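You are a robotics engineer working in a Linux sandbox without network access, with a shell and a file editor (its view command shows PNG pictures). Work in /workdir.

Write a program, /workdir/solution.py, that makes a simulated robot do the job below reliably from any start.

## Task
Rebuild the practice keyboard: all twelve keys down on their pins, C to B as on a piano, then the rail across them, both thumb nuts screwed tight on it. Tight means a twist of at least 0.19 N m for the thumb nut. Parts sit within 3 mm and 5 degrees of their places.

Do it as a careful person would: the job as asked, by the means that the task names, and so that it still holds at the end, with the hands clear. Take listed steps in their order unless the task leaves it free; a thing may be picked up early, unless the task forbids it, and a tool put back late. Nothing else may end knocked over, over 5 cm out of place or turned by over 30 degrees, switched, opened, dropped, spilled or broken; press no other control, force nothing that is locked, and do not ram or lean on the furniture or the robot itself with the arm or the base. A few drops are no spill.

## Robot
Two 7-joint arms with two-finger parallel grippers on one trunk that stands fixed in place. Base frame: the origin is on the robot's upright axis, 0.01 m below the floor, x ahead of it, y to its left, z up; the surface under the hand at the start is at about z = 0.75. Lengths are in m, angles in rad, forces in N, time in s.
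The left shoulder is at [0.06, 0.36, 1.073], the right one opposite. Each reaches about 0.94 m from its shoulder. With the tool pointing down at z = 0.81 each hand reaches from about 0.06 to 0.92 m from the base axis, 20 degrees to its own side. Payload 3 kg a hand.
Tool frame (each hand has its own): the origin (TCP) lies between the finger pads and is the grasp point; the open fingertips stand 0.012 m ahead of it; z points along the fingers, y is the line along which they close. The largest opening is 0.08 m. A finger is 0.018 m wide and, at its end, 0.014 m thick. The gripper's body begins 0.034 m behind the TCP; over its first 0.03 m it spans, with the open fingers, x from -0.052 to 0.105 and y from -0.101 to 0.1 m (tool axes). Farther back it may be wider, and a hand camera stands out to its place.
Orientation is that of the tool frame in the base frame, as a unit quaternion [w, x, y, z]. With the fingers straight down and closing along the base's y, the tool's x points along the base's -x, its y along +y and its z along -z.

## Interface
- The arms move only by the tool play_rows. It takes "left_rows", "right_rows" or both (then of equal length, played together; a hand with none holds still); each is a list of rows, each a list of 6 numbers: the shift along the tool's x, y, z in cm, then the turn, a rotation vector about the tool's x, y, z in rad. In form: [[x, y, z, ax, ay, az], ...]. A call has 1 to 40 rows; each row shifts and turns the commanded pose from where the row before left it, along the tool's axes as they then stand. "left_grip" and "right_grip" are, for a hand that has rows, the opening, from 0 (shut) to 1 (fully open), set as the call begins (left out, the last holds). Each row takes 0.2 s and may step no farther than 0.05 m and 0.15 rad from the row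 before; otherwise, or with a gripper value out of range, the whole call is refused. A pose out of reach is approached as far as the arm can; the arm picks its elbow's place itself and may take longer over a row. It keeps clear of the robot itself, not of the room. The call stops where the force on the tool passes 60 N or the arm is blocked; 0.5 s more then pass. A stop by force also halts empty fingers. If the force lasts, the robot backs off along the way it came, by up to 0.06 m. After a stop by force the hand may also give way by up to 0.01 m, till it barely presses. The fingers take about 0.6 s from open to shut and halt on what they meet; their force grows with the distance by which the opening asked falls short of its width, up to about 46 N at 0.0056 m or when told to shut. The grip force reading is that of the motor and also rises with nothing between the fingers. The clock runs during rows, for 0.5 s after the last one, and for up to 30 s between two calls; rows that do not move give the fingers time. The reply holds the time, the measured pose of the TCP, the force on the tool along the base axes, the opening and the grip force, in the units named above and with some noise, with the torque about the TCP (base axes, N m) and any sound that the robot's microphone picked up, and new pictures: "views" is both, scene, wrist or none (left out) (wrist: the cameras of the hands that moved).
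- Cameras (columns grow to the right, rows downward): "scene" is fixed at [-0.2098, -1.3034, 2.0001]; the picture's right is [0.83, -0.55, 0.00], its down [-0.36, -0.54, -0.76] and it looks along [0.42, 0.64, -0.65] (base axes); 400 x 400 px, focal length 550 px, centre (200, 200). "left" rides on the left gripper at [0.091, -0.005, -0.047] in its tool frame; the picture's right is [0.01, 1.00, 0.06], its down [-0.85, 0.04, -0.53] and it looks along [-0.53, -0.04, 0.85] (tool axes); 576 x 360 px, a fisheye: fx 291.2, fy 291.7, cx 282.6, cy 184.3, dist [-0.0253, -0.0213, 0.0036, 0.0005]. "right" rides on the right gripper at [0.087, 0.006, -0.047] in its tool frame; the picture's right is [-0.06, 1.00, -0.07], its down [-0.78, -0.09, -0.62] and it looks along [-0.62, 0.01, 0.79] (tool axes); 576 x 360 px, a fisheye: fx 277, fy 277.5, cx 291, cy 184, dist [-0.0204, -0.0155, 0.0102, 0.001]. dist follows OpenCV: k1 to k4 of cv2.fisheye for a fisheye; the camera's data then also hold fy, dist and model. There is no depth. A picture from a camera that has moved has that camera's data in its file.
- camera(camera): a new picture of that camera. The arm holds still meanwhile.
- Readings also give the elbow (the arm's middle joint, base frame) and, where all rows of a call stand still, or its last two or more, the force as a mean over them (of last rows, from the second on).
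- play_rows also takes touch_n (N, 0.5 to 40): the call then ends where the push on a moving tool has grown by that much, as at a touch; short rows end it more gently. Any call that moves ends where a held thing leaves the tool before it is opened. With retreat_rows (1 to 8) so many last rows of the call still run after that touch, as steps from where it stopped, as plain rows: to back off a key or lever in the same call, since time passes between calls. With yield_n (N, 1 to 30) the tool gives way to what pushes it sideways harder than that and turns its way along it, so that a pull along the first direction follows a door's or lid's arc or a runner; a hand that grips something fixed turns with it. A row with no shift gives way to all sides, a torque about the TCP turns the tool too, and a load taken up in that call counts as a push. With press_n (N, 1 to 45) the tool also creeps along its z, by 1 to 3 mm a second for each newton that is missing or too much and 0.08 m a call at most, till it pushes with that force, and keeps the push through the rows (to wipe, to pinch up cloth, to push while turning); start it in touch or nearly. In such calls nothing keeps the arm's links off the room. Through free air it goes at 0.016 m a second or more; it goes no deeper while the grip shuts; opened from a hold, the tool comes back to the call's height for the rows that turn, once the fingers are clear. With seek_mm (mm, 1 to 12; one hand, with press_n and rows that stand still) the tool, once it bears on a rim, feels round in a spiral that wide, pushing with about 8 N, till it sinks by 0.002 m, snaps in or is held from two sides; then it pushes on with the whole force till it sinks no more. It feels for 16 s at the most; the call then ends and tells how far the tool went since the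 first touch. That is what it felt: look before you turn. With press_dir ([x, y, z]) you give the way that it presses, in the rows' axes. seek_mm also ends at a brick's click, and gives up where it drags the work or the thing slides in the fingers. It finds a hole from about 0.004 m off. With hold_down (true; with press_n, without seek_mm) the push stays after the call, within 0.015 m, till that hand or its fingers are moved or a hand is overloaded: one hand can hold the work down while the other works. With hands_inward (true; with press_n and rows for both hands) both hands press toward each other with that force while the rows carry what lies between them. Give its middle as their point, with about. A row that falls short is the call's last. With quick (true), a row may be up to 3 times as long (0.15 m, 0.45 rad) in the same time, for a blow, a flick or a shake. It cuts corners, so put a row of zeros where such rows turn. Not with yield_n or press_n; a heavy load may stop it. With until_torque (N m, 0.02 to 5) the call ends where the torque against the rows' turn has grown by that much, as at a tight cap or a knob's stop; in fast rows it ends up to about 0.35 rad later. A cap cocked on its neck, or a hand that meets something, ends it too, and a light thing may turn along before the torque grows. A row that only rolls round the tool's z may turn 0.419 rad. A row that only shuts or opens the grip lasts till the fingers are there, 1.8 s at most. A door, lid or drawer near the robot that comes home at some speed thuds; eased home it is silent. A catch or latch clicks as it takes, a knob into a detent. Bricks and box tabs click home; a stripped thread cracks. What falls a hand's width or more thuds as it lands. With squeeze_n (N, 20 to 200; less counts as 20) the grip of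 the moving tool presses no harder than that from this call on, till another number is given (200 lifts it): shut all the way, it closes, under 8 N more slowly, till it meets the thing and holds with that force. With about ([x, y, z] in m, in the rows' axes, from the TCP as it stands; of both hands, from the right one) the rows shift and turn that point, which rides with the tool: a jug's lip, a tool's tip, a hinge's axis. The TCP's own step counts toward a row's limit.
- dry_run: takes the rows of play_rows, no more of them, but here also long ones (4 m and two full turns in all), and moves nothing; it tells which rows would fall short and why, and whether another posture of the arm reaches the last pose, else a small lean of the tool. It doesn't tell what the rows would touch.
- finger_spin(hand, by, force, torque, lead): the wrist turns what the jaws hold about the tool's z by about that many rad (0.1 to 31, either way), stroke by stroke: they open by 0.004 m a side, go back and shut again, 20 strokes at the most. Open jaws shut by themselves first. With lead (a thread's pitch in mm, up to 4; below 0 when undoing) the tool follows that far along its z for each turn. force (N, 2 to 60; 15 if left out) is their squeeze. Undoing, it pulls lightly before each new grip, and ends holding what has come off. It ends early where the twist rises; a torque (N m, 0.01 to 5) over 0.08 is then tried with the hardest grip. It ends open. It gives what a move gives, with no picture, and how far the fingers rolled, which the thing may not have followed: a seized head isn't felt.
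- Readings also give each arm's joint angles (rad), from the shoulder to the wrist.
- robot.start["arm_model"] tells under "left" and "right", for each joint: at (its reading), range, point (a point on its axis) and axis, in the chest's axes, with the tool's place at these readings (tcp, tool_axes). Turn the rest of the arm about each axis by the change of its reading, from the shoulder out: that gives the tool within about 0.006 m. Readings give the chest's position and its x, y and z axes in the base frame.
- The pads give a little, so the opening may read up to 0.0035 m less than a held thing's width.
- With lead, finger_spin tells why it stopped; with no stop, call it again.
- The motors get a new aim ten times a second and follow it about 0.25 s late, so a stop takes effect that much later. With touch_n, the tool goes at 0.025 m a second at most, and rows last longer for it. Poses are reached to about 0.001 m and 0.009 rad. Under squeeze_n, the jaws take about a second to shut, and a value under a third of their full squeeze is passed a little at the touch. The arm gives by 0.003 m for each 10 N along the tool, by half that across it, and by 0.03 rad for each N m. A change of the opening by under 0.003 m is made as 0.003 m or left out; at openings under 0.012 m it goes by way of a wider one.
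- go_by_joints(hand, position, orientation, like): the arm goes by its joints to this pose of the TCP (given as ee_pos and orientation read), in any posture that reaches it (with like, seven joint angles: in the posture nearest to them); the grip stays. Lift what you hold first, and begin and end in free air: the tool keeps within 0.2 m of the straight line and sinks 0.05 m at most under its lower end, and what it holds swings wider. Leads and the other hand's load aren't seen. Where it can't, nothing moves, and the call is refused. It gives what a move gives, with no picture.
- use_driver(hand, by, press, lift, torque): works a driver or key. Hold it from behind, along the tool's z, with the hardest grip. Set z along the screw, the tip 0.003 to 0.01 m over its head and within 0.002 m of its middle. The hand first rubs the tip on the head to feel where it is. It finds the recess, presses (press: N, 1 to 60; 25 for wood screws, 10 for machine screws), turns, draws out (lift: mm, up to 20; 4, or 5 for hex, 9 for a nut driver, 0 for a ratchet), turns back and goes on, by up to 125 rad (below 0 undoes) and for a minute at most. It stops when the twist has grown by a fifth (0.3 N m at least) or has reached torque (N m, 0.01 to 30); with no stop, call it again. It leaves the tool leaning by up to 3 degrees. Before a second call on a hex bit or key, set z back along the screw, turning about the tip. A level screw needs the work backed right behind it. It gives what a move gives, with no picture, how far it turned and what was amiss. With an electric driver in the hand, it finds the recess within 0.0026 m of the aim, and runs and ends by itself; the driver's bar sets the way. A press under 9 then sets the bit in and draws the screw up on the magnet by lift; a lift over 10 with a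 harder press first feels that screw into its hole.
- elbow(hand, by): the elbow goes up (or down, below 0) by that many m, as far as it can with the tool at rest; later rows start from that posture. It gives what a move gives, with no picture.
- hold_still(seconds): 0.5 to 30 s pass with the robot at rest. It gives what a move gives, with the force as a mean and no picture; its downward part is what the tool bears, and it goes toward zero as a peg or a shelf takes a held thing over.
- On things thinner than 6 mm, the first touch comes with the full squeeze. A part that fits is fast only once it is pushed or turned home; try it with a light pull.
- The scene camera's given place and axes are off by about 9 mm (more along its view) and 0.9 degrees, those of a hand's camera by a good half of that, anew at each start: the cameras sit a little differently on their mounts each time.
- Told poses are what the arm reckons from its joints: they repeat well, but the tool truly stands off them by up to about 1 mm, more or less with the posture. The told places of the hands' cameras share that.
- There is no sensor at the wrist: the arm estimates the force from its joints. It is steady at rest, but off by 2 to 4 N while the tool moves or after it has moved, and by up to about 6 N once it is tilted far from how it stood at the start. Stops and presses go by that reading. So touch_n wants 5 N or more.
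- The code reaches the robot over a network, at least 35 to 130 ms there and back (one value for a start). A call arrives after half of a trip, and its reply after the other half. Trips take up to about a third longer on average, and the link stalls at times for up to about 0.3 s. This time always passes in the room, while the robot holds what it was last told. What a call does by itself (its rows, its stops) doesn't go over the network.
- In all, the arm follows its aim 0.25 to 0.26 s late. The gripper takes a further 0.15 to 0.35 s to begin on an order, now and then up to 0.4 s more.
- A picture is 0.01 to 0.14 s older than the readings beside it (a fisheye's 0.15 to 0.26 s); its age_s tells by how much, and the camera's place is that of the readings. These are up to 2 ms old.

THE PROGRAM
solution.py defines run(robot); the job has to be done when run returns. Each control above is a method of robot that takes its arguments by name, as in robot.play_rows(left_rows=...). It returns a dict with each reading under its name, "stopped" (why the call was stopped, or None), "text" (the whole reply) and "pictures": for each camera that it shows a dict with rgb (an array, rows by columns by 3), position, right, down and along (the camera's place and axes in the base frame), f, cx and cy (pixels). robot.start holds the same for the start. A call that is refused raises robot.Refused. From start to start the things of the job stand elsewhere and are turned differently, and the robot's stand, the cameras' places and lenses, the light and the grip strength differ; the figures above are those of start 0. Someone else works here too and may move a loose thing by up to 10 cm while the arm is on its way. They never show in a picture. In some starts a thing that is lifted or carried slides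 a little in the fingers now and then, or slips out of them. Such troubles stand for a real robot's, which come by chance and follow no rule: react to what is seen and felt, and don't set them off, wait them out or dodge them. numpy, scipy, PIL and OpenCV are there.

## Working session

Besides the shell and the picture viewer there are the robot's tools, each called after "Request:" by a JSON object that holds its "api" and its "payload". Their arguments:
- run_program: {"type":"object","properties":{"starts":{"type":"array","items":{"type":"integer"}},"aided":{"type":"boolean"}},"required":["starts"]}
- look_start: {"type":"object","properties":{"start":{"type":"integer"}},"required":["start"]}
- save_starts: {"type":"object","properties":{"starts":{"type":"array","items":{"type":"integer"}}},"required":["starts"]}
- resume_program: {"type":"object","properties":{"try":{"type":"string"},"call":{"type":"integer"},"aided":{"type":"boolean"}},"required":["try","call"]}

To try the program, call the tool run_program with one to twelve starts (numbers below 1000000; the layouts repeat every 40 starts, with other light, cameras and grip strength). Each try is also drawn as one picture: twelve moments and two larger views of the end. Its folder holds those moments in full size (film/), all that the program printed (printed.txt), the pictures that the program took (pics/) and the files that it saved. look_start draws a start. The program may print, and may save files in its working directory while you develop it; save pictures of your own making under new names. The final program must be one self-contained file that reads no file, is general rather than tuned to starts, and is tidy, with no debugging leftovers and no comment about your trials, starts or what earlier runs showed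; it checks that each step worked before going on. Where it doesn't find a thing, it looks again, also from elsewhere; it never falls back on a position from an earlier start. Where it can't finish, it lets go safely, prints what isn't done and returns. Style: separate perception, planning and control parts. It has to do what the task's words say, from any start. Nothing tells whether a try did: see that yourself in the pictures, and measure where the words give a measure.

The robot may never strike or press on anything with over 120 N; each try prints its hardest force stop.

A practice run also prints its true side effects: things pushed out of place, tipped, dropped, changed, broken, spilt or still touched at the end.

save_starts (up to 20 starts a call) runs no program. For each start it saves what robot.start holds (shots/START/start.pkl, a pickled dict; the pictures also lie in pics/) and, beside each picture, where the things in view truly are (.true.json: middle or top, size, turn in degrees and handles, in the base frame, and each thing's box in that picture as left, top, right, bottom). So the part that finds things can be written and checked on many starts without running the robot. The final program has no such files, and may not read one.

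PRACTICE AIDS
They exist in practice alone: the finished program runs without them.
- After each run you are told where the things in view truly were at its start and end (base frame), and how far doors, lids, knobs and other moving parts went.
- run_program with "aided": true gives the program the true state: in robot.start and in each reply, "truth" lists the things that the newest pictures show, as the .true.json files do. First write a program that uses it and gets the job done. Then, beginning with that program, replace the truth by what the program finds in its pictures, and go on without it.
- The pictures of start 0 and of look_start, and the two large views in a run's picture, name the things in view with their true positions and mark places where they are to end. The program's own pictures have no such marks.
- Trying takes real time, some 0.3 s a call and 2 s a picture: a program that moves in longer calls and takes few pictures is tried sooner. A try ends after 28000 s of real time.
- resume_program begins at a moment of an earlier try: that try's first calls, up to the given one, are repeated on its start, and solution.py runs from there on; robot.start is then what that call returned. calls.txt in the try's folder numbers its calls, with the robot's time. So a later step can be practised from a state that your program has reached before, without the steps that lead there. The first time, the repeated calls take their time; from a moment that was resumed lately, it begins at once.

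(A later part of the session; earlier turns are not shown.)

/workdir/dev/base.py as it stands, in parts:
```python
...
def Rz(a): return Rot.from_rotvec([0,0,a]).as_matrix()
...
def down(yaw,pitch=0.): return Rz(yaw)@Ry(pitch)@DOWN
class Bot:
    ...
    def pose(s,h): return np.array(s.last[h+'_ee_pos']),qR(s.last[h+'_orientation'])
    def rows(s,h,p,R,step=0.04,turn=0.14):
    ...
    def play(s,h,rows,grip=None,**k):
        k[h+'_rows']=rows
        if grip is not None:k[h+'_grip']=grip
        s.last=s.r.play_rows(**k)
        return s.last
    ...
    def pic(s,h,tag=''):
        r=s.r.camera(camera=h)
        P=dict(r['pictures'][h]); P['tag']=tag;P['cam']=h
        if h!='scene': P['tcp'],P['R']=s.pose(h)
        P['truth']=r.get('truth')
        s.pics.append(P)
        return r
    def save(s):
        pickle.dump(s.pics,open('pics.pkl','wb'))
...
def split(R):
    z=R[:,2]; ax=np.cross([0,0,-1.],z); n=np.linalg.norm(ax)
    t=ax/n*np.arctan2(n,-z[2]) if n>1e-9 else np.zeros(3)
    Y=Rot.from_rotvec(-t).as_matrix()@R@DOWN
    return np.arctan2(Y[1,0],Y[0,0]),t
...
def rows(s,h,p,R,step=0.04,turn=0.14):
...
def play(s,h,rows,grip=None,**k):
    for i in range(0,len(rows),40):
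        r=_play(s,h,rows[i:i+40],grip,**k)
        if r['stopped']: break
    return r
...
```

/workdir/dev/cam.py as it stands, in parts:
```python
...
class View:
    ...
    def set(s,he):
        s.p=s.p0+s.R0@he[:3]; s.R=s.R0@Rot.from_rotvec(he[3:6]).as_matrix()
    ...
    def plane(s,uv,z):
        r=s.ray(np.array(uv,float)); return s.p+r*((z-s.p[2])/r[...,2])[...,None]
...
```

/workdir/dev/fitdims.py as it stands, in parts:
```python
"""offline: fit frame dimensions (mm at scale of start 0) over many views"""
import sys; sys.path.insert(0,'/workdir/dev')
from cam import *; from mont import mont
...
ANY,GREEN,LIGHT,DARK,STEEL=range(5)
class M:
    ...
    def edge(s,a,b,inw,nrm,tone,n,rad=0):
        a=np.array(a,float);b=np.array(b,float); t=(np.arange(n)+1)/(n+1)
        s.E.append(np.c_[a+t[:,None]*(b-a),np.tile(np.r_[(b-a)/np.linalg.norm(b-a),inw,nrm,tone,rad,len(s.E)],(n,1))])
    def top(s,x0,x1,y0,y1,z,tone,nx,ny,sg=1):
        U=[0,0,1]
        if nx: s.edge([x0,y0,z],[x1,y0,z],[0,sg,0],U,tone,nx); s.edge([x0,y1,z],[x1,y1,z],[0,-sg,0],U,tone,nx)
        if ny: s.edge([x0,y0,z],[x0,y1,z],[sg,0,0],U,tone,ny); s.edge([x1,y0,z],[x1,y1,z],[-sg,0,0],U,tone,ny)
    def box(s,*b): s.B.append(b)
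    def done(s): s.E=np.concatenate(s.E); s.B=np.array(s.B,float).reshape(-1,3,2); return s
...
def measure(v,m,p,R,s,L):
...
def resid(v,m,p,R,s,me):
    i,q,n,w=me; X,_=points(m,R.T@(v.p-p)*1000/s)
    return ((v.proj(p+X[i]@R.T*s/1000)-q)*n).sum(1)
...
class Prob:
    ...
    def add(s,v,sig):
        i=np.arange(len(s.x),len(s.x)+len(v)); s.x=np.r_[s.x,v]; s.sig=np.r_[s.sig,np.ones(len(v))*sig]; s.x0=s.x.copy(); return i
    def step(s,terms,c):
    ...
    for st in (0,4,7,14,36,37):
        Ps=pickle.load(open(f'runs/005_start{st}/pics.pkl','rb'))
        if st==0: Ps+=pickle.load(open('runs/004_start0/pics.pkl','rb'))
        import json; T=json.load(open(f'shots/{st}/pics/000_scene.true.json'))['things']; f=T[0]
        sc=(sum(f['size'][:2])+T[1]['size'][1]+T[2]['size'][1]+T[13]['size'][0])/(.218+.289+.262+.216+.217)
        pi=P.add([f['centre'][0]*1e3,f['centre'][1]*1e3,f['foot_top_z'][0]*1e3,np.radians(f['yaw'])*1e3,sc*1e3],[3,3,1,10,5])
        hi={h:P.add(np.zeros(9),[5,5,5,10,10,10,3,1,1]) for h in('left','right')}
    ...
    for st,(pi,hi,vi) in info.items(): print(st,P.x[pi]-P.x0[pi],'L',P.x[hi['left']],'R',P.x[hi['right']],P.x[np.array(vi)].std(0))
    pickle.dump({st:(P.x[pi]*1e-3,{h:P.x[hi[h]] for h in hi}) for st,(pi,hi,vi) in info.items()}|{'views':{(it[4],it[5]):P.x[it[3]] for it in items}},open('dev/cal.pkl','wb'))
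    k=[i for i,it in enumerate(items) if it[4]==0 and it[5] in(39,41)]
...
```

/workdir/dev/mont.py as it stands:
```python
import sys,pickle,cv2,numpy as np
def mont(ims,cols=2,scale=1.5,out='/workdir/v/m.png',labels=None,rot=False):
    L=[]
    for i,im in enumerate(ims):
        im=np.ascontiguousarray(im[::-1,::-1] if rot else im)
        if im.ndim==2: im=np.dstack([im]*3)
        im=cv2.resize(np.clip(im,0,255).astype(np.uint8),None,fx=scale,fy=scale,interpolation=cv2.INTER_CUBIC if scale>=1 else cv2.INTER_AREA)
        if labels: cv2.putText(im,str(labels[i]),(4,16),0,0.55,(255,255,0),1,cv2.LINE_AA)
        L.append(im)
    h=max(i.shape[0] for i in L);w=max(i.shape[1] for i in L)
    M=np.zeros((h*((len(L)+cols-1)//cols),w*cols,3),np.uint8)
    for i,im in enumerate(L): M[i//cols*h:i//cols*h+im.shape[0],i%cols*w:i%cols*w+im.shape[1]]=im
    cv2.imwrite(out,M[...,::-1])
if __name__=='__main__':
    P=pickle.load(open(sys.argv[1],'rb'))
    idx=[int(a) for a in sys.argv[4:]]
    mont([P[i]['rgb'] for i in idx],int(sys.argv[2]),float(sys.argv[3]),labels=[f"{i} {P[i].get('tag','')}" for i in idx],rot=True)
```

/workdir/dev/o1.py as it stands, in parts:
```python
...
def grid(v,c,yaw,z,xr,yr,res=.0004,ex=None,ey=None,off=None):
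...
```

View /workdir/v/m.png

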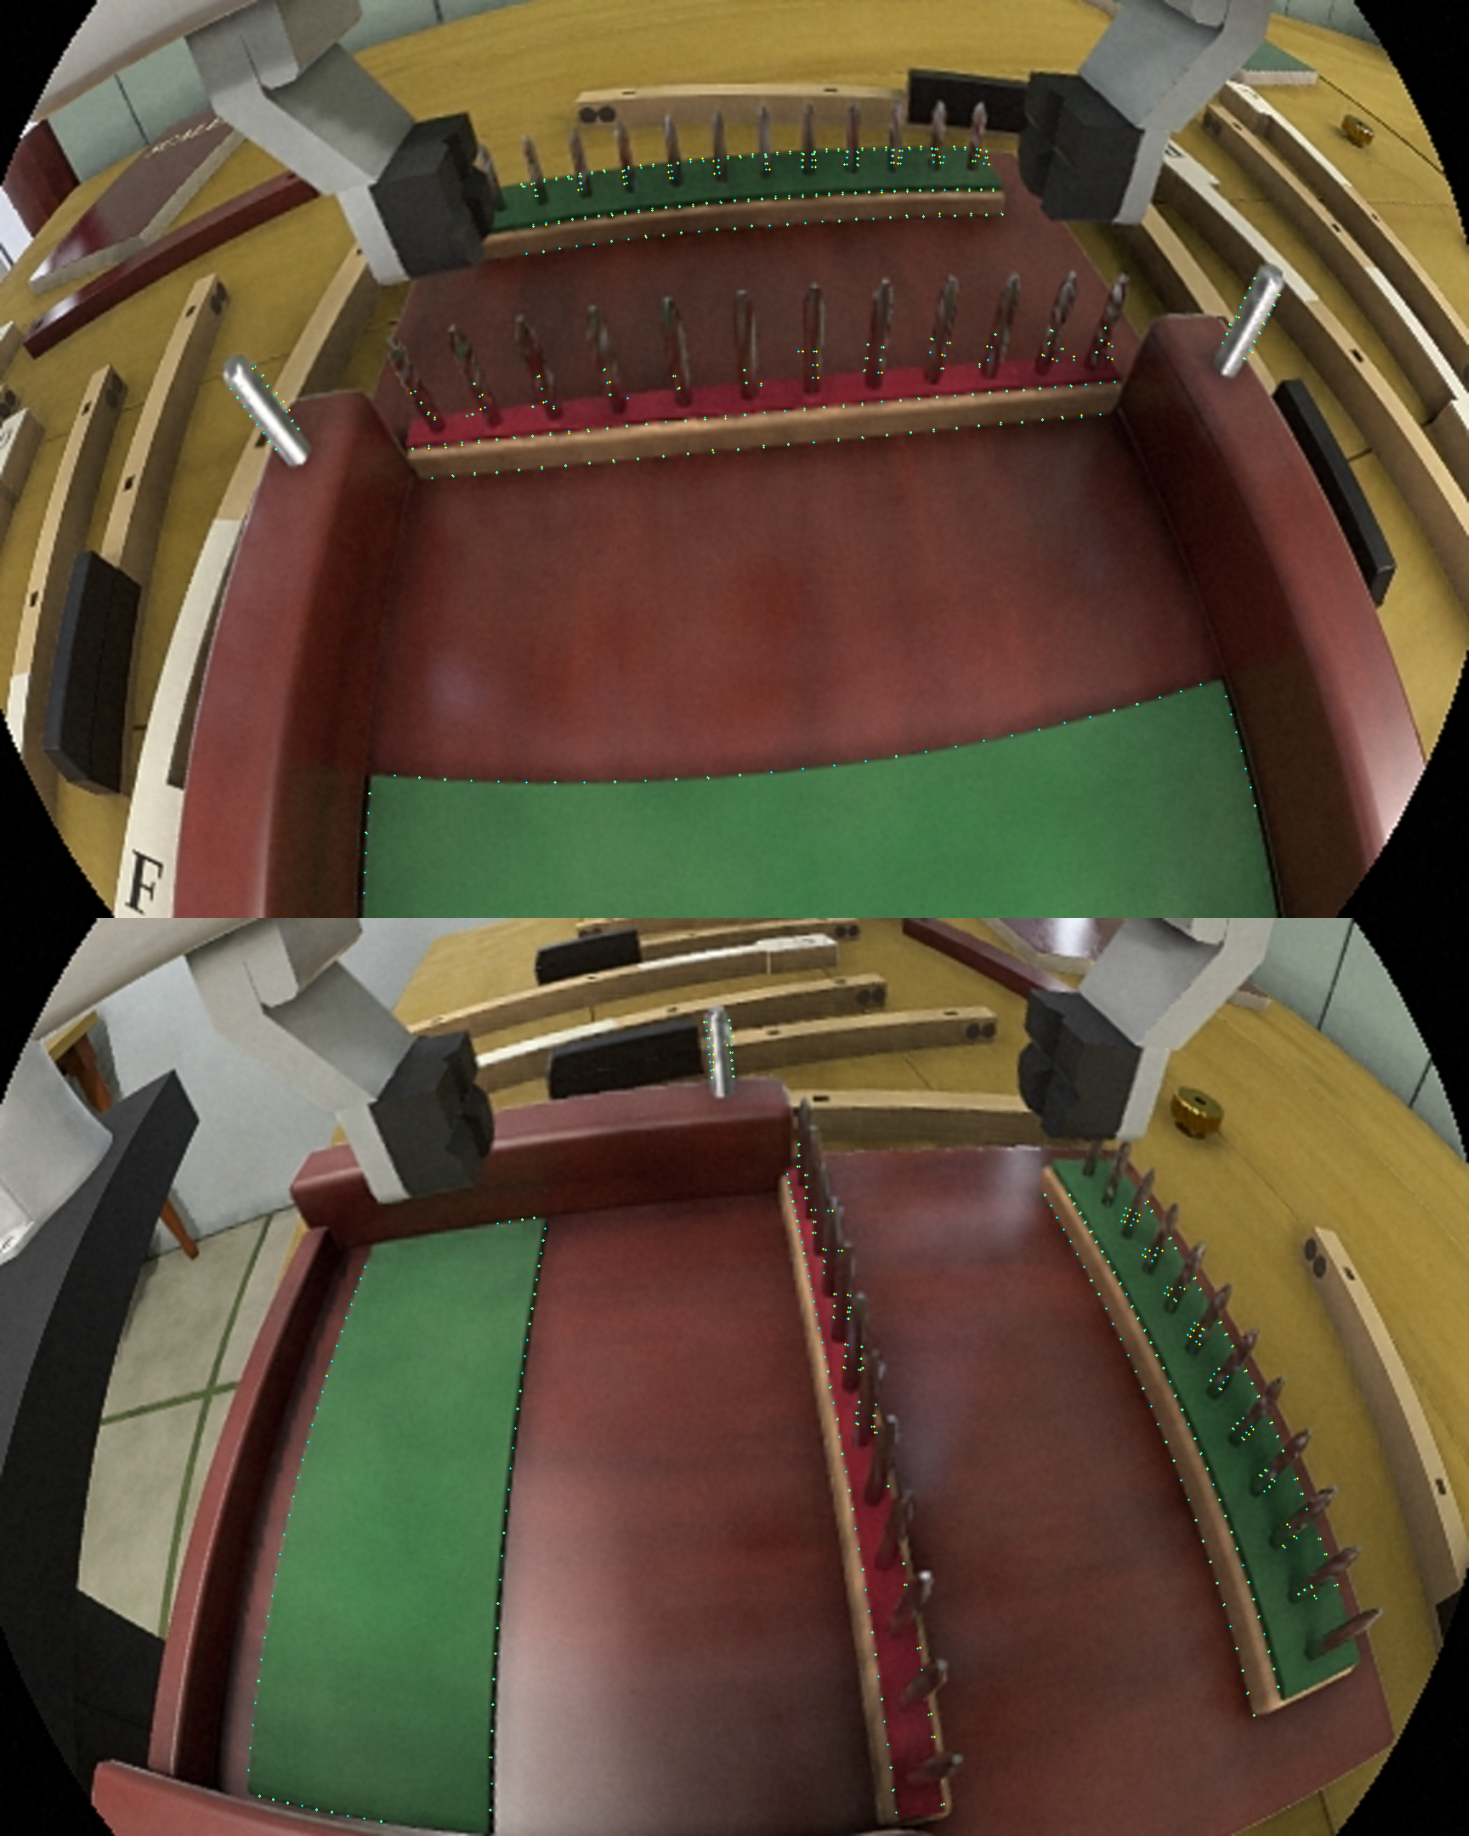

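```bash
cd /workdir; cat > dev/fit2.py <<'E'
import sys,json; sys.path.insert(0,'/workdir/dev')
from fitdims import *
D0=dict(fx=84,fy0=-120.6,fy1=-60.2,fz=20.5,fzn=20,bz=18.3,yb=16.5,bw=6,bx=86,rw=4,rz=28.5,yk=107,kw=15,kx=85,gx=84.2,gw=13.8,gz=28.3,gzn=27.5,ykf=110.6,pitch=14.3,pr=1.7,sx=96.7,sy=-3.6,sr=3,ox=108.5,oy1=144,oz=17.5,ybp=16.6,cx=108,cz=53,cy=17,cyf=-143)
def frame(d):
    globals().update(d); m=M()
    m.box(-107,107,-143,143,0,17)
    for g in(-1,1): m.box(*sorted([g*86,g*107]),-142,16,bz,52.5)
    m.box(-86,86,-144.5,-134,bz,40)
    m.box(-bx,bx,yb-bw,yb+bw,bz,26); m.box(-kx,kx,ykf-kw,ykf+kw,bz,26)
    for (x,y0,y1,z,zn,nx,ny) in((fx,fy0,fy1,fz,fzn,30,14),(gx,ykf-gw,ykf+gw,gz,gzn,40,8)):
        for zz,e in((z,1),(zn,-1)):
            m.edge([-x,y0,zz],[x,y0,zz],[0,1,0],[0,e,.3*(e>0)],GREEN,nx);m.edge([-x,y1,zz],[x,y1,zz],[0,-1,0],[0,-e,.3*(e>0)],GREEN,nx)
            m.edge([-x,y0,zz],[-x,y1,zz],[1,0,0],[e,0,.3*(e>0)],GREEN,ny);m.edge([x,y0,zz],[x,y1,zz],[-1,0,0],[-e,0,.3*(e>0)],GREEN,ny)
    m.top(-bx,bx,yb-rw,yb+rw,rz,DARK,40,0)
    for g in(-1,1):
        m.edge([-bx,yb+g*bw,bz],[bx,yb+g*bw,bz],[0,0,1],[0,g,0],LIGHT,30)
        m.edge([-kx,ykf+g*kw,bz],[kx,ykf+g*kw,bz],[0,0,1],[0,g,0],LIGHT,30)
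        m.edge([g*kx,ykf-kw,bz],[g*kx,ykf+kw,bz],[0,0,1],[g,0,0],LIGHT,8)
        for e in(-1,1): m.edge([g*sx,sy,54],[g*sx,sy,75],[0,0,0],[0,0,0],STEEL,8,e*sr)
        m.edge([g*ox,25,oz],[g*ox,138,oz],[-g,0,0],[-g,0,0],ANY,20)
        m.edge([g*cx,-138,cz],[g*cx,10,cz],[-g,0,0],[-g,0,0],ANY,20)
        m.box(g*sx-2,g*sx+2,sy-2,sy+2,50,77)
    m.edge([-100,oy1,oz],[100,oy1,oz],[0,-1,0],[0,-1,0],ANY,30)
    for i in range(12):
        for y,h in((ybp,54),(yk,48)):
            x=(i-5.5)*pitch
            m.box(x-1.2,x+1.2,y-1.2,y+1.2,rz,h+3)
            for e in(-1,1): m.edge([x,y,rz+1],[x,y,h],[0,0,0],[0,0,0],ANY,4,e*pr)
    return m.done()
K0=dict(w=6.1,h=16,tail=114.5,wf=-148,hy=-104,iv=-28,h1x=2.3,h1y=2.8,h2x=2.3,h2y=3.3,d=90.4,hw=11.2,bf=-101.5,bb=-37,bh=27,btw=4.5,bw_=6.1,bt0=-98,bt1=-37,oc=5,od=1,oe=-3,of=5,og=2,oa=-1,ob=-5,rl=108.5,rwid=11,rh=14,rhx=96.5,rr=3.7)
def part(k,name):
    globals().update(k); m=M(); U=[0,0,1]
    if 'rail' in name:
        m.top(-rl,rl,-rwid,rwid,rh,ANY,40,6)
        for g in(-1,1):
            for a in np.arange(8)*np.pi/4:
                u=np.array([np.cos(a),np.sin(a),0]);t=np.cross(U,u);p=np.array([g*rhx,0,rh])+u*rr; m.edge(p-t,p+t,u,U,LIGHT,1)
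        return m.done()
    m.top(-h1x,h1x,-h1y,h1y,h,LIGHT,1,1,-1);m.top(-h2x,h2x,d-h2y,d+h2y,h,LIGHT,1,1,-1)
    m.edge([-w,tail,h],[w,tail,h],[0,-1,0],U,LIGHT,3)
    if 'white' in name:
        m.top(-w,w,hy,tail,h,LIGHT,0,40); o=k['o'+name[6]]
        m.top(o-hw,o+hw,wf,hy,h,LIGHT,0,8); m.edge([o-hw,wf,h],[o+hw,wf,h],[0,1,0],U,LIGHT,5); m.edge([-w,iv,h],[w,iv,h],[0,-1,0],U,STEEL,3)
        if abs(o)>4: m.edge([np.sign(o)*w,hy,h],[np.sign(o)*(hw+abs(o)),hy,h],[0,-1,0],U,LIGHT,2)
        else: m.edge([0,0,0],[1,0,0],[0,-1,0],[0,0,-1],LIGHT,2)
    else:
        m.top(-w,w,bb+5,tail,h,LIGHT,0,30); m.box(-4,4,bf+3,bb-1,4,bh-1)
        for g in(-1,1): m.edge([g*btw,bf+4,bh],[g*btw,bb,bh],[-g,0,0],[-g,0,0],DARK,10); m.edge([g*bw_,bf,h],[g*bw_,bb,h],[-g,0,0],[0,0,.26],DARK,10)
        m.edge([-4,bt0,bh],[4,bt0,bh],[0,1,0],[0,.7,0],DARK,2); m.edge([-4,bt1,bh],[4,bt1,bh],[0,-1,0],[0,-1,0],DARK,2); m.edge([-4,bb,h],[4,bb,h],[0,-1,0],[0,1,0],DARK,2)
    return m.done()
cal=pickle.load(open('dev/cal.pkl','rb'))
INTR=float(sys.argv[1])
P=Prob(); names=list(D0); di=P.add(list(D0.values()),1); kn=list(K0); ki=P.add(list(K0.values()),1); items=[];info={}
for st in (0,4,7,14,36,37):
    Ps=pickle.load(open(f'runs/005_start{st}/pics.pkl','rb'))
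    if st==0: Ps+=pickle.load(open('runs/004_start0/pics.pkl','rb'))
    T=json.load(open(f'shots/{st}/pics/000_scene.true.json'))['things']; f=T[0]
    q=cal[st][0]*1e3; q[2]=f['foot_top_z'][0]*1e3
    if st==0:q[4]=1000
    pi=P.add(q,[3,3,.4,10,5 if st else .01])
    hi={h_:P.add(np.r_[cal[st][1][h_][:6],0,0,0],[5,5,5,10,10,10,3*INTR,INTR,INTR]) for h_ in('left','right')}
    oi=[]
    for t in T[1:14]:
        a=np.radians(t['yaw']);R=Rot.from_rotvec([0,0,a]).as_matrix()
        off=[-K0['o'+t['name'][6]],16.7,0] if 'white' in t['name'] else [0,-6.5,0] if 'black' in t['name'] else [0,0,0]
        c=np.array(t['centre'])*1e3+R@off*q[4]/1e3
        oi.append((t['name'],P.add([c[0],c[1],a*1e3],[2,2,10])))
    info[st]=(pi,hi,[],oi)
    for k,p in enumerate(Ps):
        vi=P.add(np.zeros(6),[.3,.3,.3,1,1,1]); info[st][2].append(vi); v=View(p)
        if (st,k) in cal['views']: P.x[vi]=cal['views'][st,k]; items.append((v,pi,hi[p['cam']],vi,st,k,'frame'))
        for nm,o in oi:
            if np.linalg.norm(P.x[o[:2]]/1e3-v.p[:2])<0.2: items.append((v,np.r_[o[:2],pi[2],o[2],pi[4]],hi[p['cam']],vi,st,k,nm))
for st in info:
    for vi in info[st][2]: P.x0[vi]=0
cache={}
def state(it,x):
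    v,pi,hi,vi=it[:4]; v.set((x[hi[:6]]+x[vi])*1e-3); v.f=np.array([v.P['f'],v.P['fy']])*(1+x[hi[6]]*1e-3); v.c=np.array([v.P['cx'],v.P['cy']])+x[hi[7:]]
    key=(it[6],x[di if it[6]=='frame' else ki].tobytes())
    if key not in cache: cache[key]=frame(dict(zip(names,x[di]))) if it[6]=='frame' else part(dict(zip(kn,x[ki])),it[6])
    q=x[pi]*1e-3
    return v,cache[key],q[:3],Rot.from_rotvec([0,0,q[3]]).as_matrix(),q[4]
for L in (5,4,3,3,2,2):
    ME=[measure(*state(it,P.x),L) for it in items]
    terms=[(np.r_[di if it[6]=='frame' else ki,it[1],it[2],it[3]].astype(int),lambda x,it=it,me=me:resid(*state(it,x),me),me[3]) for it,me in zip(items,ME) if len(me[0])]
    for c in (L/2,L/3): r=P.step(terms,c); cache.clear()
    print(L,len(r),np.median(abs(r)).round(3))
print({k:round(float(v),2) for k,v in zip(names,P.x[di])});print({k:round(float(v),2) for k,v in zip(kn,P.x[ki])})
for st,(pi,hi,vi,oi) in info.items(): print(st,P.x[pi],'L',P.x[hi['left']],'R',P.x[hi['right']],P.x[np.array(vi)].std(0),np.std([(P.x-P.x0)[o] for _,o in oi],axis=0))
pickle.dump({st:(P.x[pi]*1e-3,{h_:P.x[hi[h_]] for h_ in hi},[P.x[v] for v in vi],[(n,P.x[o]*1e-3) for n,o in oi]) for st,(pi,hi,vi,oi) in info.items()},open('dev/cal2.pkl','wb'))
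E
time python dev/fit2.py 1 | tail -9 | cut -c1-900 | grep -v '^{' ; python dev/fit2.py 0.001 | tail -9
```

```text
2 77188 0.144
0 [  493.23   -98.29   749.42 -1895.01  1000.  ] L [-0.22  4.66  3.79  1.19 -1.34 -1.27 -0.32  0.6   0.18] R [ 2.7   1.46  6.17  3.11  2.6   6.99 -1.33  0.44  0.11] [0.31 0.32 0.3  0.74 1.11 1.15] [0.6  0.69 4.5 ]
4 [  668.23    36.56   744.41 -1442.43  1034.08] L [-1.44 -3.4  -4.28  7.04  4.23  4.73  1.46 -0.28 -0.06] R [ 0.12  3.95  3.75  9.63 -6.29 -6.02 -0.48  0.01  0.13] [0.51 0.28 0.24 0.87 1.4  0.98] [0.9  0.62 5.09]
7 [  553.18  -145.18   740.78 -1632.56   951.23] L [ -0.46   6.05 -10.    -6.21   1.71   5.83   0.97   0.28   0.24] R [ 3.37 -0.51 -5.58  4.5   0.67 -6.43  1.85  0.11 -0.71] [0.42 0.32 0.29 1.53 1.47 2.07] [0.43 0.59 4.9 ]
14 [  586.53  -133.72   750.41 -1746.36  1053.84] L [-4.33 -0.93 -3.18 12.61  2.35 -2.49  0.71  0.18  0.23] R [ 3.29  5.41 -7.08  5.84  3.61 -5.52  1.08  0.31 -0.16] [0.27 0.27 0.34 1.12 0.97 1.09] [0.7  0.67 4.37]
36 [  547.92   -58.46   747.74 -1434.65  1008.12] L [-5.61 -0.06  5.39  6.35  0.46 -5.86 -1.   -0.08 -0.42] R [ 3.32 -6.33 -0.83  8.1   3.43 -6.36  1.36  0.39 -0.89] [0.39 0.36 0.44 1.05 1.58 0.82] [0.53 0.74 4.88]
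37 [ 573.    -12.36  738.06 1571.64 1056.74] L [-1.38 -2.66 14.2  -4.94  9.46  0.16  0.92  0.19  0.46] R [ -0.24   0.03 -11.71   3.24   6.62  -6.87   1.37   0.66  -0.07] [0.4  0.79 0.61 1.68 1.44 1.52] [0.8  0.68 4.88]
2 77178 0.145
{'fx': 83.51, 'fy0': -120.06, 'fy1': -60.12, 'fz': 21.74, 'fzn': 20.21, 'bz': 19.75, 'yb': 16.68, 'bw': 5.98, 'bx': 86.02, 'rw': 3.93, 'rz': 28.74, 'yk': 106.99, 'kw': 15.24, 'kx': 84.67, 'gx': 83.59, 'gw': 12.75, 'gz': 30.05, 'gzn': 27.89, 'ykf': 110.59, 'pitch': 14.27, 'pr': 1.5, 'sx': 96.92, 'sy': -3.45, 'sr': 3.13, 'ox': 108.26, 'oy1': 142.86, 'oz': 16.96, 'ybp': 16.72, 'cx': 106.71, 'cz': 53.91, 'cy': 17.0, 'cyf': -143.0}
{'w': 6.33, 'h': 15.96, 'tail': 115.09, 'wf': -147.39, 'hy': -102.7, 'iv': -28.25, 'h1x': 2.04, 'h1y': 2.78, 'h2x': 2.03, 'h2y': 3.26, 'd': 90.72, 'hw': 11.38, 'bf': -101.51, 'bb': -34.43, 'bh': 27.01, 'btw': 4.51, 'bw_': 6.39, 'bt0': -96.03, 'bt1': -34.59, 'oc': 4.73, 'od': 0.03, 'oe': -4.75, 'of': 5.13, 'og': 1.67, 'oa': -1.7, 'ob': -5.09, 'rl': 108.57, 'rwid': 11.04, 'rh': 13.76, 'rhx': 97.09, 'rr': 3.16}
0 [  493.23   -98.3    749.31 -1894.99  1000.  ] L [-0.24  4.61  3.79  1.72 -3.54 -1.33 -0.    0.    0.  ] R [ 2.71  1.41  5.93  3.36  0.96  6.91 -0.    0.    0.  ] [0.31 0.32 0.31 0.74 1.13 1.14] [0.61 0.69 4.47]
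4 [  668.24    36.55   744.44 -1442.4   1034.03] L [-1.38 -3.34 -3.94  7.02  5.14  4.73  0.   -0.   -0.  ] R [ 0.13  3.97  3.58 10.05 -6.35 -6.07 -0.   -0.    0.  ] [0.51 0.28 0.24 0.86 1.42 0.98] [0.89 0.63 5.12]
7 [  553.2   -145.19   740.85 -1632.48   951.32] L [-0.49  6.05 -9.85 -5.39  0.83  5.76  0.    0.    0.  ] R [ 3.28 -0.3  -5.21  2.51  0.45 -6.45  0.    0.   -0.  ] [0.42 0.32 0.31 1.53 1.5  2.07] [0.43 0.61 4.89]
14 [  586.53  -133.72   750.43 -1746.35  1053.87] L [-4.34 -0.93 -3.04 13.44  1.76 -2.45  0.    0.    0.  ] R [ 3.28  5.47 -6.82  5.39  2.4  -5.62  0.    0.   -0.  ] [0.27 0.28 0.36 1.11 0.97 1.11] [0.69 0.64 4.41]
36 [  547.94   -58.46   747.77 -1434.68  1008.07] L [-5.57  0.03  5.08  4.95  0.6  -5.92 -0.   -0.   -0.  ] R [ 3.27 -6.09 -0.55  5.64  2.1  -6.38  0.    0.   -0.  ] [0.39 0.36 0.46 1.06 1.59 0.86] [0.53 0.74 4.9 ]
37 [ 573.02  -12.38  738.11 1571.62 1056.78] L [-1.38 -2.67 14.37 -3.42  8.84  0.2   0.    0.    0.  ] R [ -0.28   0.11 -11.4    3.15   4.15  -6.95   0.     0.     0.  ] [0.4  0.8  0.61 1.69 1.45 1.52] [0.8  0.68 4.87]
real	0m40.574s
user	0m56.357s
sys	0m0.170s
```

```bash
cd /workdir; cat > dev/o2.py <<'E'
import sys; sys.path.insert(0,'/workdir/dev')
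from o1 import *
q,he,pv,ob=pickle.load(open('dev/cal2.pkl','rb'))[0]
V=[View(P,(he[P['cam']][:6]+pv[32+i])*1e-3) for i,P in enumerate(Ps)]
c=q[:2];ya=np.degrees(q[3]);z=q[2]-.75
r=.00015
n=V[16].plane([576-1-(1391-922)/1.6,360-1-(719-576)/1.6],q[2]+.016); print(n)
mont([grid(V[7],c,ya,z,(-.0,.115),(-.085,-.015),ey=[0,0,-1],off=[0,.0167,0],res=r),grid(V[8],c,ya,z,(-.025,.09),(-.085,-.015),ey=[0,0,-1],off=[0,.1072,0],res=r),
 grid(V[11],c,ya,z,(-.06,.055),(-.085,-.015),ex=[0,1,0],ey=[0,0,-1],off=[.097,0,0],res=r),grid(V[11],c,ya,z,(0.02,.135),(-.085,-.015),ex=[0,1,0],ey=[0,0,-1],off=[.0785,0,0],res=r),
 np.hstack([grid(V[16],n[:2],-90,z+.016,(-.02,.02),(-.02,.02),res=.0001),grid(V[15],n[:2],-90,z+.016,(-.02,.02),(-.02,.02),res=.0001)]),
 np.hstack([grid(V[17],n[:2],-90,z,(-.02,.02),(-.03,.01),ey=[0,0,-1],off=[0,-.013,0],res=.0001),grid(V[20],ob[12][1][:2],np.degrees(ob[12][1][2]),z+.014,(.075,.115),(-.02,.02),res=.0001)])],2,1)
E
python dev/o2.py
```

```text
[ 0.58429944 -0.60979233  0.76530966]
```

View /workdir/v/m.png

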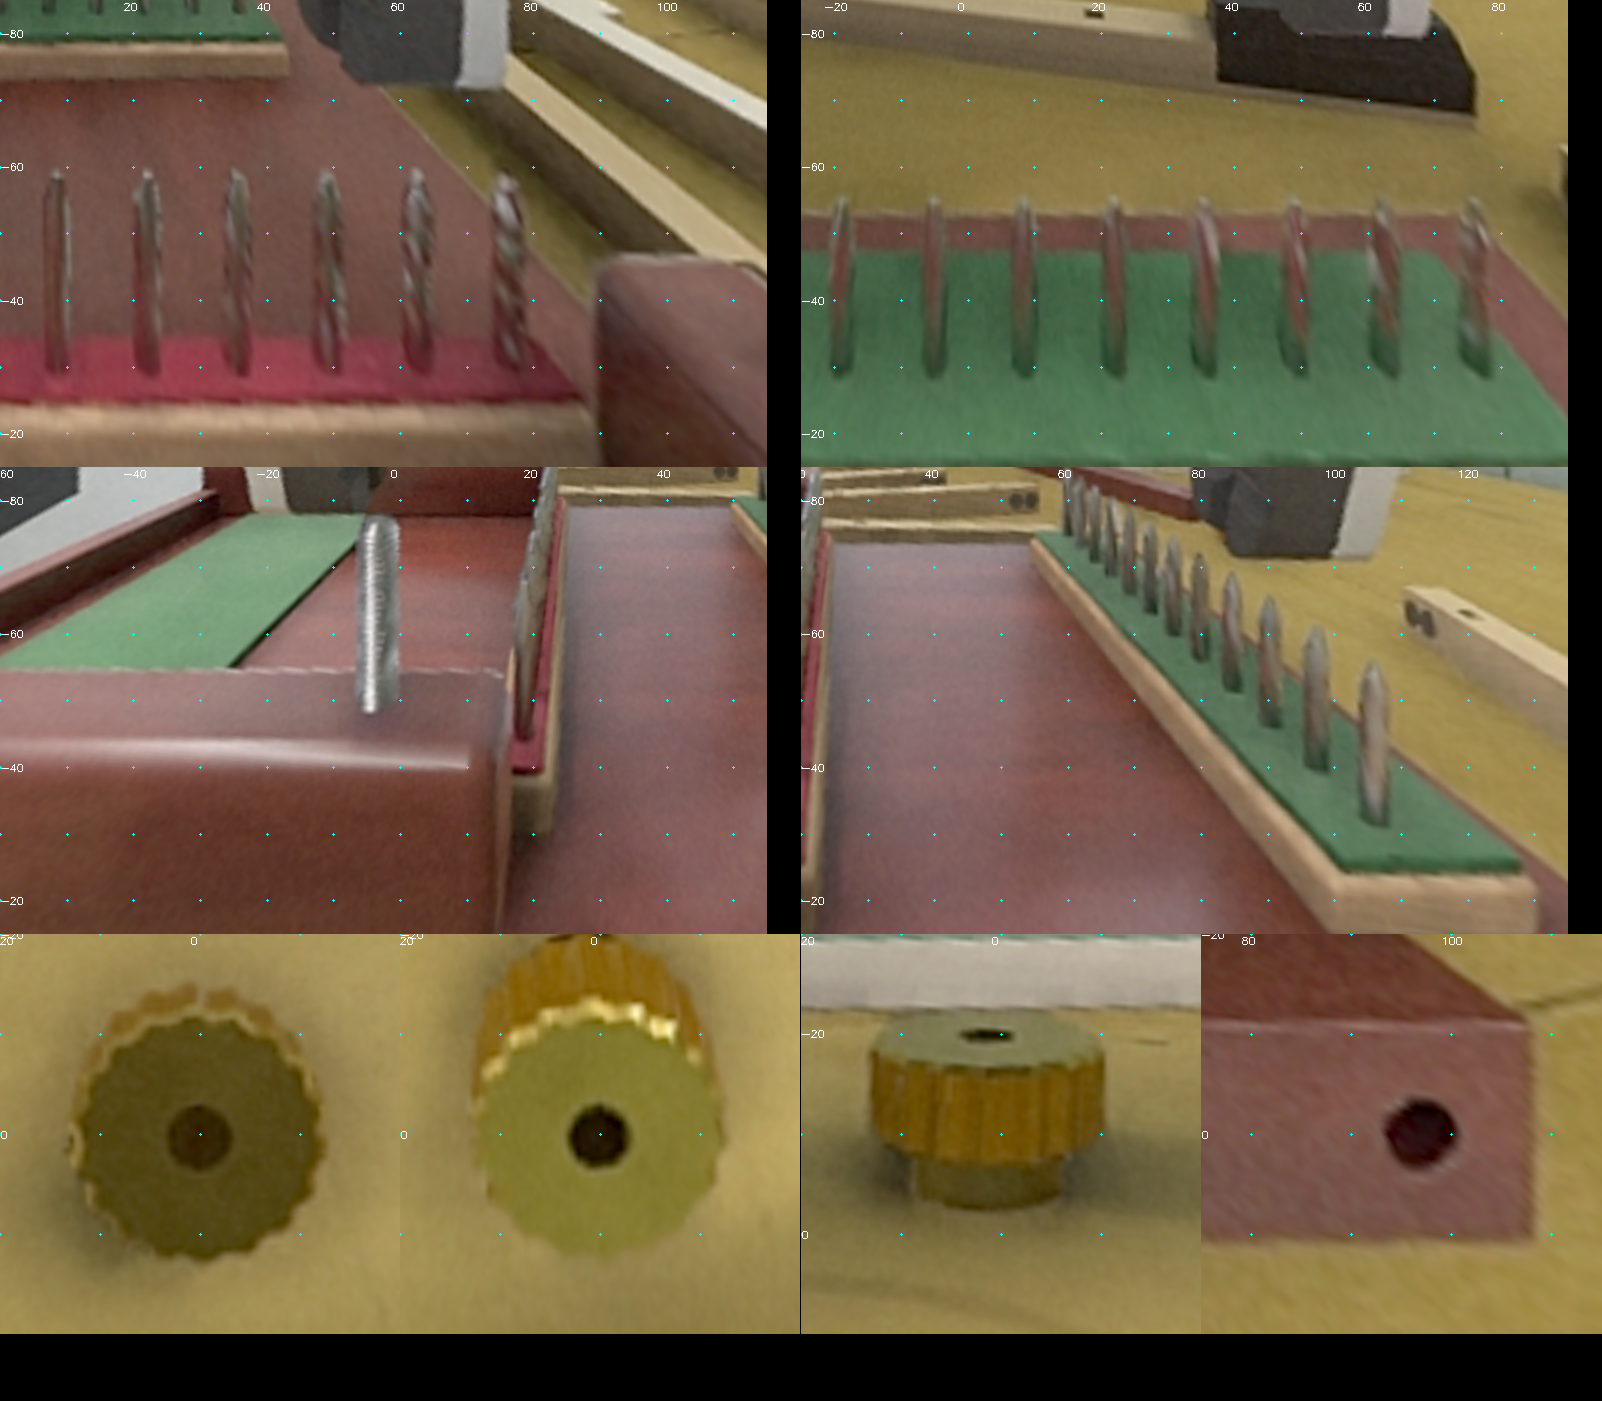

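```bash
cd /workdir; python - <<'E'
import pickle,numpy as np
q,he,pv,ob=pickle.load(open('dev/cal2.pkl','rb'))[0]
open('dev/c0.py','w').write(f"Q={q.tolist()}\nOB={[(n,o.tolist()) for n,o in ob]}\n"+'''
import builtins
LOG=open('log.txt','w')
def print(*a): builtins.print(*a,file=LOG,flush=True)
np.set_printoptions(suppress=True,linewidth=200)
Z=[[0.]*6]
def fr(x,y,z): return np.array(Q[:3])+Rz(Q[3])@np.array([x,y,z])/1000
def st(b,h,tag=''):
    r=b.last; print(tag,'t',r['clock'],'p',(Rz(Q[3]).T@(b.pose(h)[0]-Q[:3])*1000).round(1),r[h+'_orientation'],'F',r[h+'_wrist_force'],'T',r[h+'_wrist_torque'],'op',r[h+'_opening'],r[h+'_gripper_force'],r['stopped'] or '',[l for l in r['text'].split('\\n') if not l.startswith(('left','right','chest','clock','stops so'))])
def mv(b,h,p,R,grip=None,tag=None,step=.04,**k):
    b.play(h,b.rows(h,np.array(p,float),R,step),grip,**k)
    if tag: st(b,h,tag)
''')
E
cat dev/base.py dev/c0.py > solution.py; cat >> solution.py <<'E'
def run(robot):
    b=Bot(robot); h='right'
    mv(b,'left',[0.40,0.55,1.05],down(0,0.3))
    R=down(Q[3]+np.pi/2)
    mv(b,h,fr(0,40,120),R,tag='arrive')
    for i in range(2): b.play(h,Z); st(b,h,'zero')
    for i in range(5): b.play(h,[[0,.02,0,0,0,0]]); st(b,h,'y+.2')
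    for i in range(5): b.play(h,[[0,-.02,0,0,0,0]]); st(b,h,'y-.2')
    for i in range(4): b.play(h,[[0,0,0,0,0,.003]]); st(b,h,'rz+3'); print(b.last[h+'_joint angles'])
    for i in range(4): b.play(h,[[0,0,0,0,0,-.003]]); st(b,h,'rz-3'); print(b.last[h+'_joint angles'])
    n,o=OB[11]; Rk=down(o[2]+np.pi/2); GY=30
    g=np.r_[o[:2],Q[2]+.020]+Rz(o[2])@[0,GY/1000,0]
    mv(b,h,g+[0,0,.1],Rk,.32); mv(b,h,g+[0,0,.02],Rk); mv(b,h,g,Rk,tag='at key',touch_n=8)
    b.play(h,Z,0.); st(b,h,'closed'); b.pic(h,'held')
    mv(b,h,g+[0,0,.1],Rk); X=5.5*14.27
    mv(b,h,fr(X,16.7+GY,120),R)
    for dx in (0,1.2,2,3):
        mv(b,h,fr(X-dx,16.7+GY,83),R);mv(b,h,fr(X-dx,16.7+GY,83),R,tag=f'hover {dx}'); b.pic(h,'hover')
        mv(b,h,fr(X-dx,16.7+GY,59),R,tag='down',touch_n=8,step=.002); b.pic(h,'down')
        b.play(h,[[0,0,-.6,0,0,0]]*4)
    b.save()
E
```

```text
(no output)
```

Request:
{"api": "run_program", "payload": {"starts": [0], "aided": true}}

```text
start 0: the program ran to its end; ended at 65 s after 53 calls; force stops 0; side effects: octave b is still touched; picture: runs/006_start0/film.png
truly, at the start (base frame, m): practice keyboard frame middle [0.493, -0.098, 0.788], turned -109.0 degrees; white c key middle [0.522, -0.446, 0.758], turned 66.0 degrees; black key middle [0.496, -0.256, 0.763], turned -110.0 degrees; white d key middle [0.676, 0.318, 0.758], turned 77.0 degrees; black key middle [0.589, 0.09, 0.763], turned -97.0 degrees; white e key middle [0.536, 0.145, 0.758], turned -93.0 degrees; white f key middle [0.556, 0.031, 0.758], turned -113.0 degrees; black key middle [0.611, 0.257, 0.763], turned -96.0 degrees; white g key middle [0.545, 0.217, 0.758], turned 85.0 degrees; black key middle [0.678, -0.204, 0.763], turned -29.0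 degrees; white a key middle [0.493, -0.382, 0.758], turned -111.0 degrees; black key middle [0.377, -0.541, 0.763], turned -123.0 degrees; white b key middle [0.469, -0.313, 0.758], turned 79.0 degrees; key rail middle [0.77, 0.138, 0.757], turned -89.0 degrees; thumb nut middle [0.746, -0.024, 0.758], turned 19.0 degrees; thumb nut middle [0.585, -0.61, 0.758], turned -136.0 degrees
truly, at the end (base frame, m): practice keyboard frame middle [0.494, -0.099, 0.788], turned -108.0 degrees; white c key middle [0.522, -0.446, 0.758], turned 66.0 degrees; black key middle [0.496, -0.256, 0.763], turned -110.0 degrees; white d key middle [0.676, 0.318, 0.758], turned 77.0 degrees; black key middle [0.589, 0.09, 0.763], turned -97.0 degrees; white e key middle [0.536, 0.145, 0.758], turned -93.0 degrees; white f key middle [0.556, 0.031, 0.758], turned -113.0 degrees; black key middle [0.611, 0.257, 0.763], turned -96.0 degrees; white g key middle [0.545, 0.217, 0.758], turned 85.0 degrees; black key middle [0.678, -0.204, 0.763], turned -29.0 degrees; white a key middle [0.493, -0.382, 0.758], turned -111.0 degrees; black key middle [0.377, -0.541, 0.763], turned -123.0 degrees; white b key middle [0.473, -0.166, 0.82], turned -108.0 degrees; key rail middle [0.77, 0.138, 0.757], turned -89.0 degrees; thumb nut middle [0.746, -0.024, 0.758], turned 19.0 degrees; thumb nut middle [0.585, -0.61, 0.758], turned -136.0 degrees
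```

```bash
cd /workdir; d=$(ls -d runs/* | tail -1); echo $d; cat $d/log.txt | cut -c1-330; python dev/mont.py $d/pics.pkl 3 1.1 0 1 2 4 6 8
```

```text
runs/006_start0
arrive t 6.2 p [ -0.1  40.  119.9] [-0.002, 0.162, 0.987, -0.001] F [0.0, -0.4, 0.4] T [0.13, 0.09, -0.04] op 0.0801 0.0  []
zero t 7.0 p [  0.2  39.8 120. ] [-0.002, 0.162, 0.987, -0.001] F [-0.5, -0.4, -0.5] T [0.1, -0.11, -0.02] op 0.0801 0.1  []
zero t 7.8 p [  0.3  39.9 120. ] [-0.002, 0.162, 0.987, -0.001] F [-0.5, -0.4, -0.4] T [0.09, -0.1, -0.02] op 0.0801 0.0  []
y+.2 t 8.7 p [  0.3  39.9 120. ] [-0.002, 0.162, 0.987, -0.001] F [-0.5, -0.4, -0.5] T [0.09, -0.12, -0.01] op 0.0801 0.1  []
y+.2 t 9.5 p [  0.2  39.8 120. ] [-0.002, 0.162, 0.987, -0.001] F [-0.5, -0.4, -0.5] T [0.08, -0.11, -0.02] op 0.0801 0.0  []
y+.2 t 10.3 p [  0.2  39.8 120. ] [-0.002, 0.162, 0.987, -0.001] F [-0.5, -0.4, -0.5] T [0.07, -0.1, -0.03] op 0.0801 0.0  []
y+.2 t 11.2 p [ -0.9  40.1 119.9] [-0.002, 0.162, 0.987, -0.001] F [-0.6, 0.3, -0.3] T [-0.09, -0.16, -0.07] op 0.0801 0.0  []
y+.2 t 12.0 p [ -0.8  40.1 119.9] [-0.002, 0.162, 0.987, -0.001] F [-0.6, 0.3, -0.3] T [-0.09, -0.17, -0.05] op 0.0801 0.1  []
y-.2 t 12.8 p [ -0.8  40.1 119.9] [-0.002, 0.162, 0.987, -0.001] F [-0.6, 0.3, -0.2] T [-0.09, -0.19, -0.05] op 0.0801 0.1  []
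y-.2 t 13.7 p [ -0.8  40.1 119.9] [-0.002, 0.162, 0.987, -0.001] F [-0.7, 0.2, -0.2] T [-0.09, -0.18, -0.07] op 0.0801 0.1  []
y-.2 t 14.5 p [ -0.8  40.1 119.9] [-0.002, 0.162, 0.987, -0.001] F [-0.7, 0.2, -0.2] T [-0.07, -0.2, -0.06] op 0.0801 0.0  []
y-.2 t 15.3 p [  0.2  39.8 120.2] [-0.002, 0.162, 0.987, -0.001] F [-0.2, 0.4, -0.5] T [-0.02, -0.06, -0.06] op 0.0801 0.1  []
y-.2 t 16.2 p [  0.1  39.8 120.2] [-0.002, 0.162, 0.987, -0.001] F [-0.2, 0.3, -0.5] T [0.0, -0.06, -0.06] op 0.0801 0.1  []
rz+3 t 17.0 p [  0.1  39.8 120.2] [-0.002, 0.162, 0.987, -0.001] F [-0.3, 0.4, -0.5] T [-0.01, -0.06, -0.06] op 0.0801 0.1  []
[0.264, 0.288, 0.216, 2.283, -0.11, 0.583, 0.887]
rz+3 t 17.8 p [  0.1  39.8 120.2] [-0.002, 0.162, 0.987, -0.001] F [-0.3, 0.4, -0.5] T [-0.02, -0.07, -0.05] op 0.0801 0.0  []
[0.264, 0.288, 0.216, 2.283, -0.11, 0.583, 0.887]
rz+3 t 18.7 p [  0.1  39.8 120.2] [-0.002, 0.166, 0.986, -0.001] F [-0.4, 0.5, -0.4] T [-0.08, -0.05, 0.09] op 0.0801 0.0  []
[0.265, 0.288, 0.215, 2.283, -0.108, 0.583, 0.895]
rz+3 t 19.5 p [  0.2  39.8 120.2] [-0.002, 0.166, 0.986, -0.001] F [-0.5, 0.5, -0.3] T [-0.09, -0.07, 0.09] op 0.0801 0.0  []
[0.265, 0.288, 0.215, 2.283, -0.108, 0.583, 0.895]
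rz-3 t 20.3 p [  0.1  39.8 120.2] [-0.002, 0.166, 0.986, -0.001] F [-0.5, 0.5, -0.3] T [-0.08, -0.05, 0.08] op 0.0801 0.0  []
[0.265, 0.288, 0.215, 2.283, -0.108, 0.583, 0.895]
rz-3 t 21.1 p [  0.1  39.8 120.1] [-0.002, 0.166, 0.986, -0.001] F [-0.4, 0.5, -0.3] T [-0.09, -0.04, 0.08] op 0.0801 0.0  []
[0.265, 0.288, 0.215, 2.283, -0.108, 0.583, 0.895]
rz-3 t 22.0 p [  0.1  39.8 120.2] [-0.002, 0.162, 0.987, -0.001] F [-0.2, 1.0, 0.1] T [-0.05, -0.06, 0.04] op 0.0801 0.0  []
[0.264, 0.288, 0.216, 2.283, -0.108, 0.583, 0.887]
rz-3 t 22.8 p [  0.1  39.8 120.1] [-0.002, 0.162, 0.987, -0.001] F [-0.1, 1.0, 0.1] T [-0.05, -0.06, 0.05] op 0.0801 0.1  []
[0.264, 0.288, 0.216, 2.283, -0.108, 0.583, 0.887]
at key t 30.7 p [212.   -0.6  20.3] [0.0, 0.996, -0.094, 0.0] F [-0.7, 0.8, 1.1] T [-0.02, -0.26, -0.01] op 0.026 0.1  []
closed t 31.9 p [212.   -0.8  20.3] [0.0, 0.996, -0.094, 0.001] F [-3.2, 0.8, 4.8] T [-0.17, -0.91, -0.02] op 0.0112 45.3  []
hover 0 t 40.4 p [78.  46.9 83.2] [-0.003, 0.164, 0.986, 0.0] F [-0.9, 0.6, -0.7] T [-0.05, -0.16, 0.12] op 0.0112 45.9  []
down t 43.8 p [77.  46.4 58.8] [0.0, 0.162, 0.987, 0.0] F [-1.7, 3.7, 0.4] T [0.0, -0.23, 0.04] op 0.0112 45.9  []
hover 1.2 t 47.0 p [77.9 46.6 83.7] [0.001, 0.162, 0.987, 0.0] F [0.2, -0.5, 0.4] T [0.16, -0.03, -0.07] op 0.0112 45.6  []
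down t 50.4 p [77.  46.4 58.7] [-0.002, 0.159, 0.987, -0.001] F [-0.9, 0.1, 0.5] T [-0.05, -0.19, 0.02] op 0.0112 45.9  []
hover 2 t 53.7 p [76.6 46.1 83.4] [-0.001, 0.161, 0.987, 0.001] F [-0.5, 1.7, -0.9] T [-0.04, -0.27, -0.08] op 0.0112 46.2  []
down t 57.0 p [76.8 46.6 57.9] [0.003, 0.162, 0.987, -0.001] F [-1.4, -0.1, -0.1] T [-0.04, -0.23, 0.02] op 0.0112 46.2  []
hover 3 t 60.4 p [75.7 47.2 82.6] [-0.001, 0.162, 0.987, 0.0] F [-1.2, -0.1, -0.3] T [-0.08, -0.2, 0.06] op 0.0112 45.9  []
down t 63.5 p [76.2 46.9 58.4] [0.0, 0.161, 0.987, -0.003] F [-3.4, -2.6, 1.9] T [0.02, -0.17, 0.06] op 0.0112 45.7  []
```

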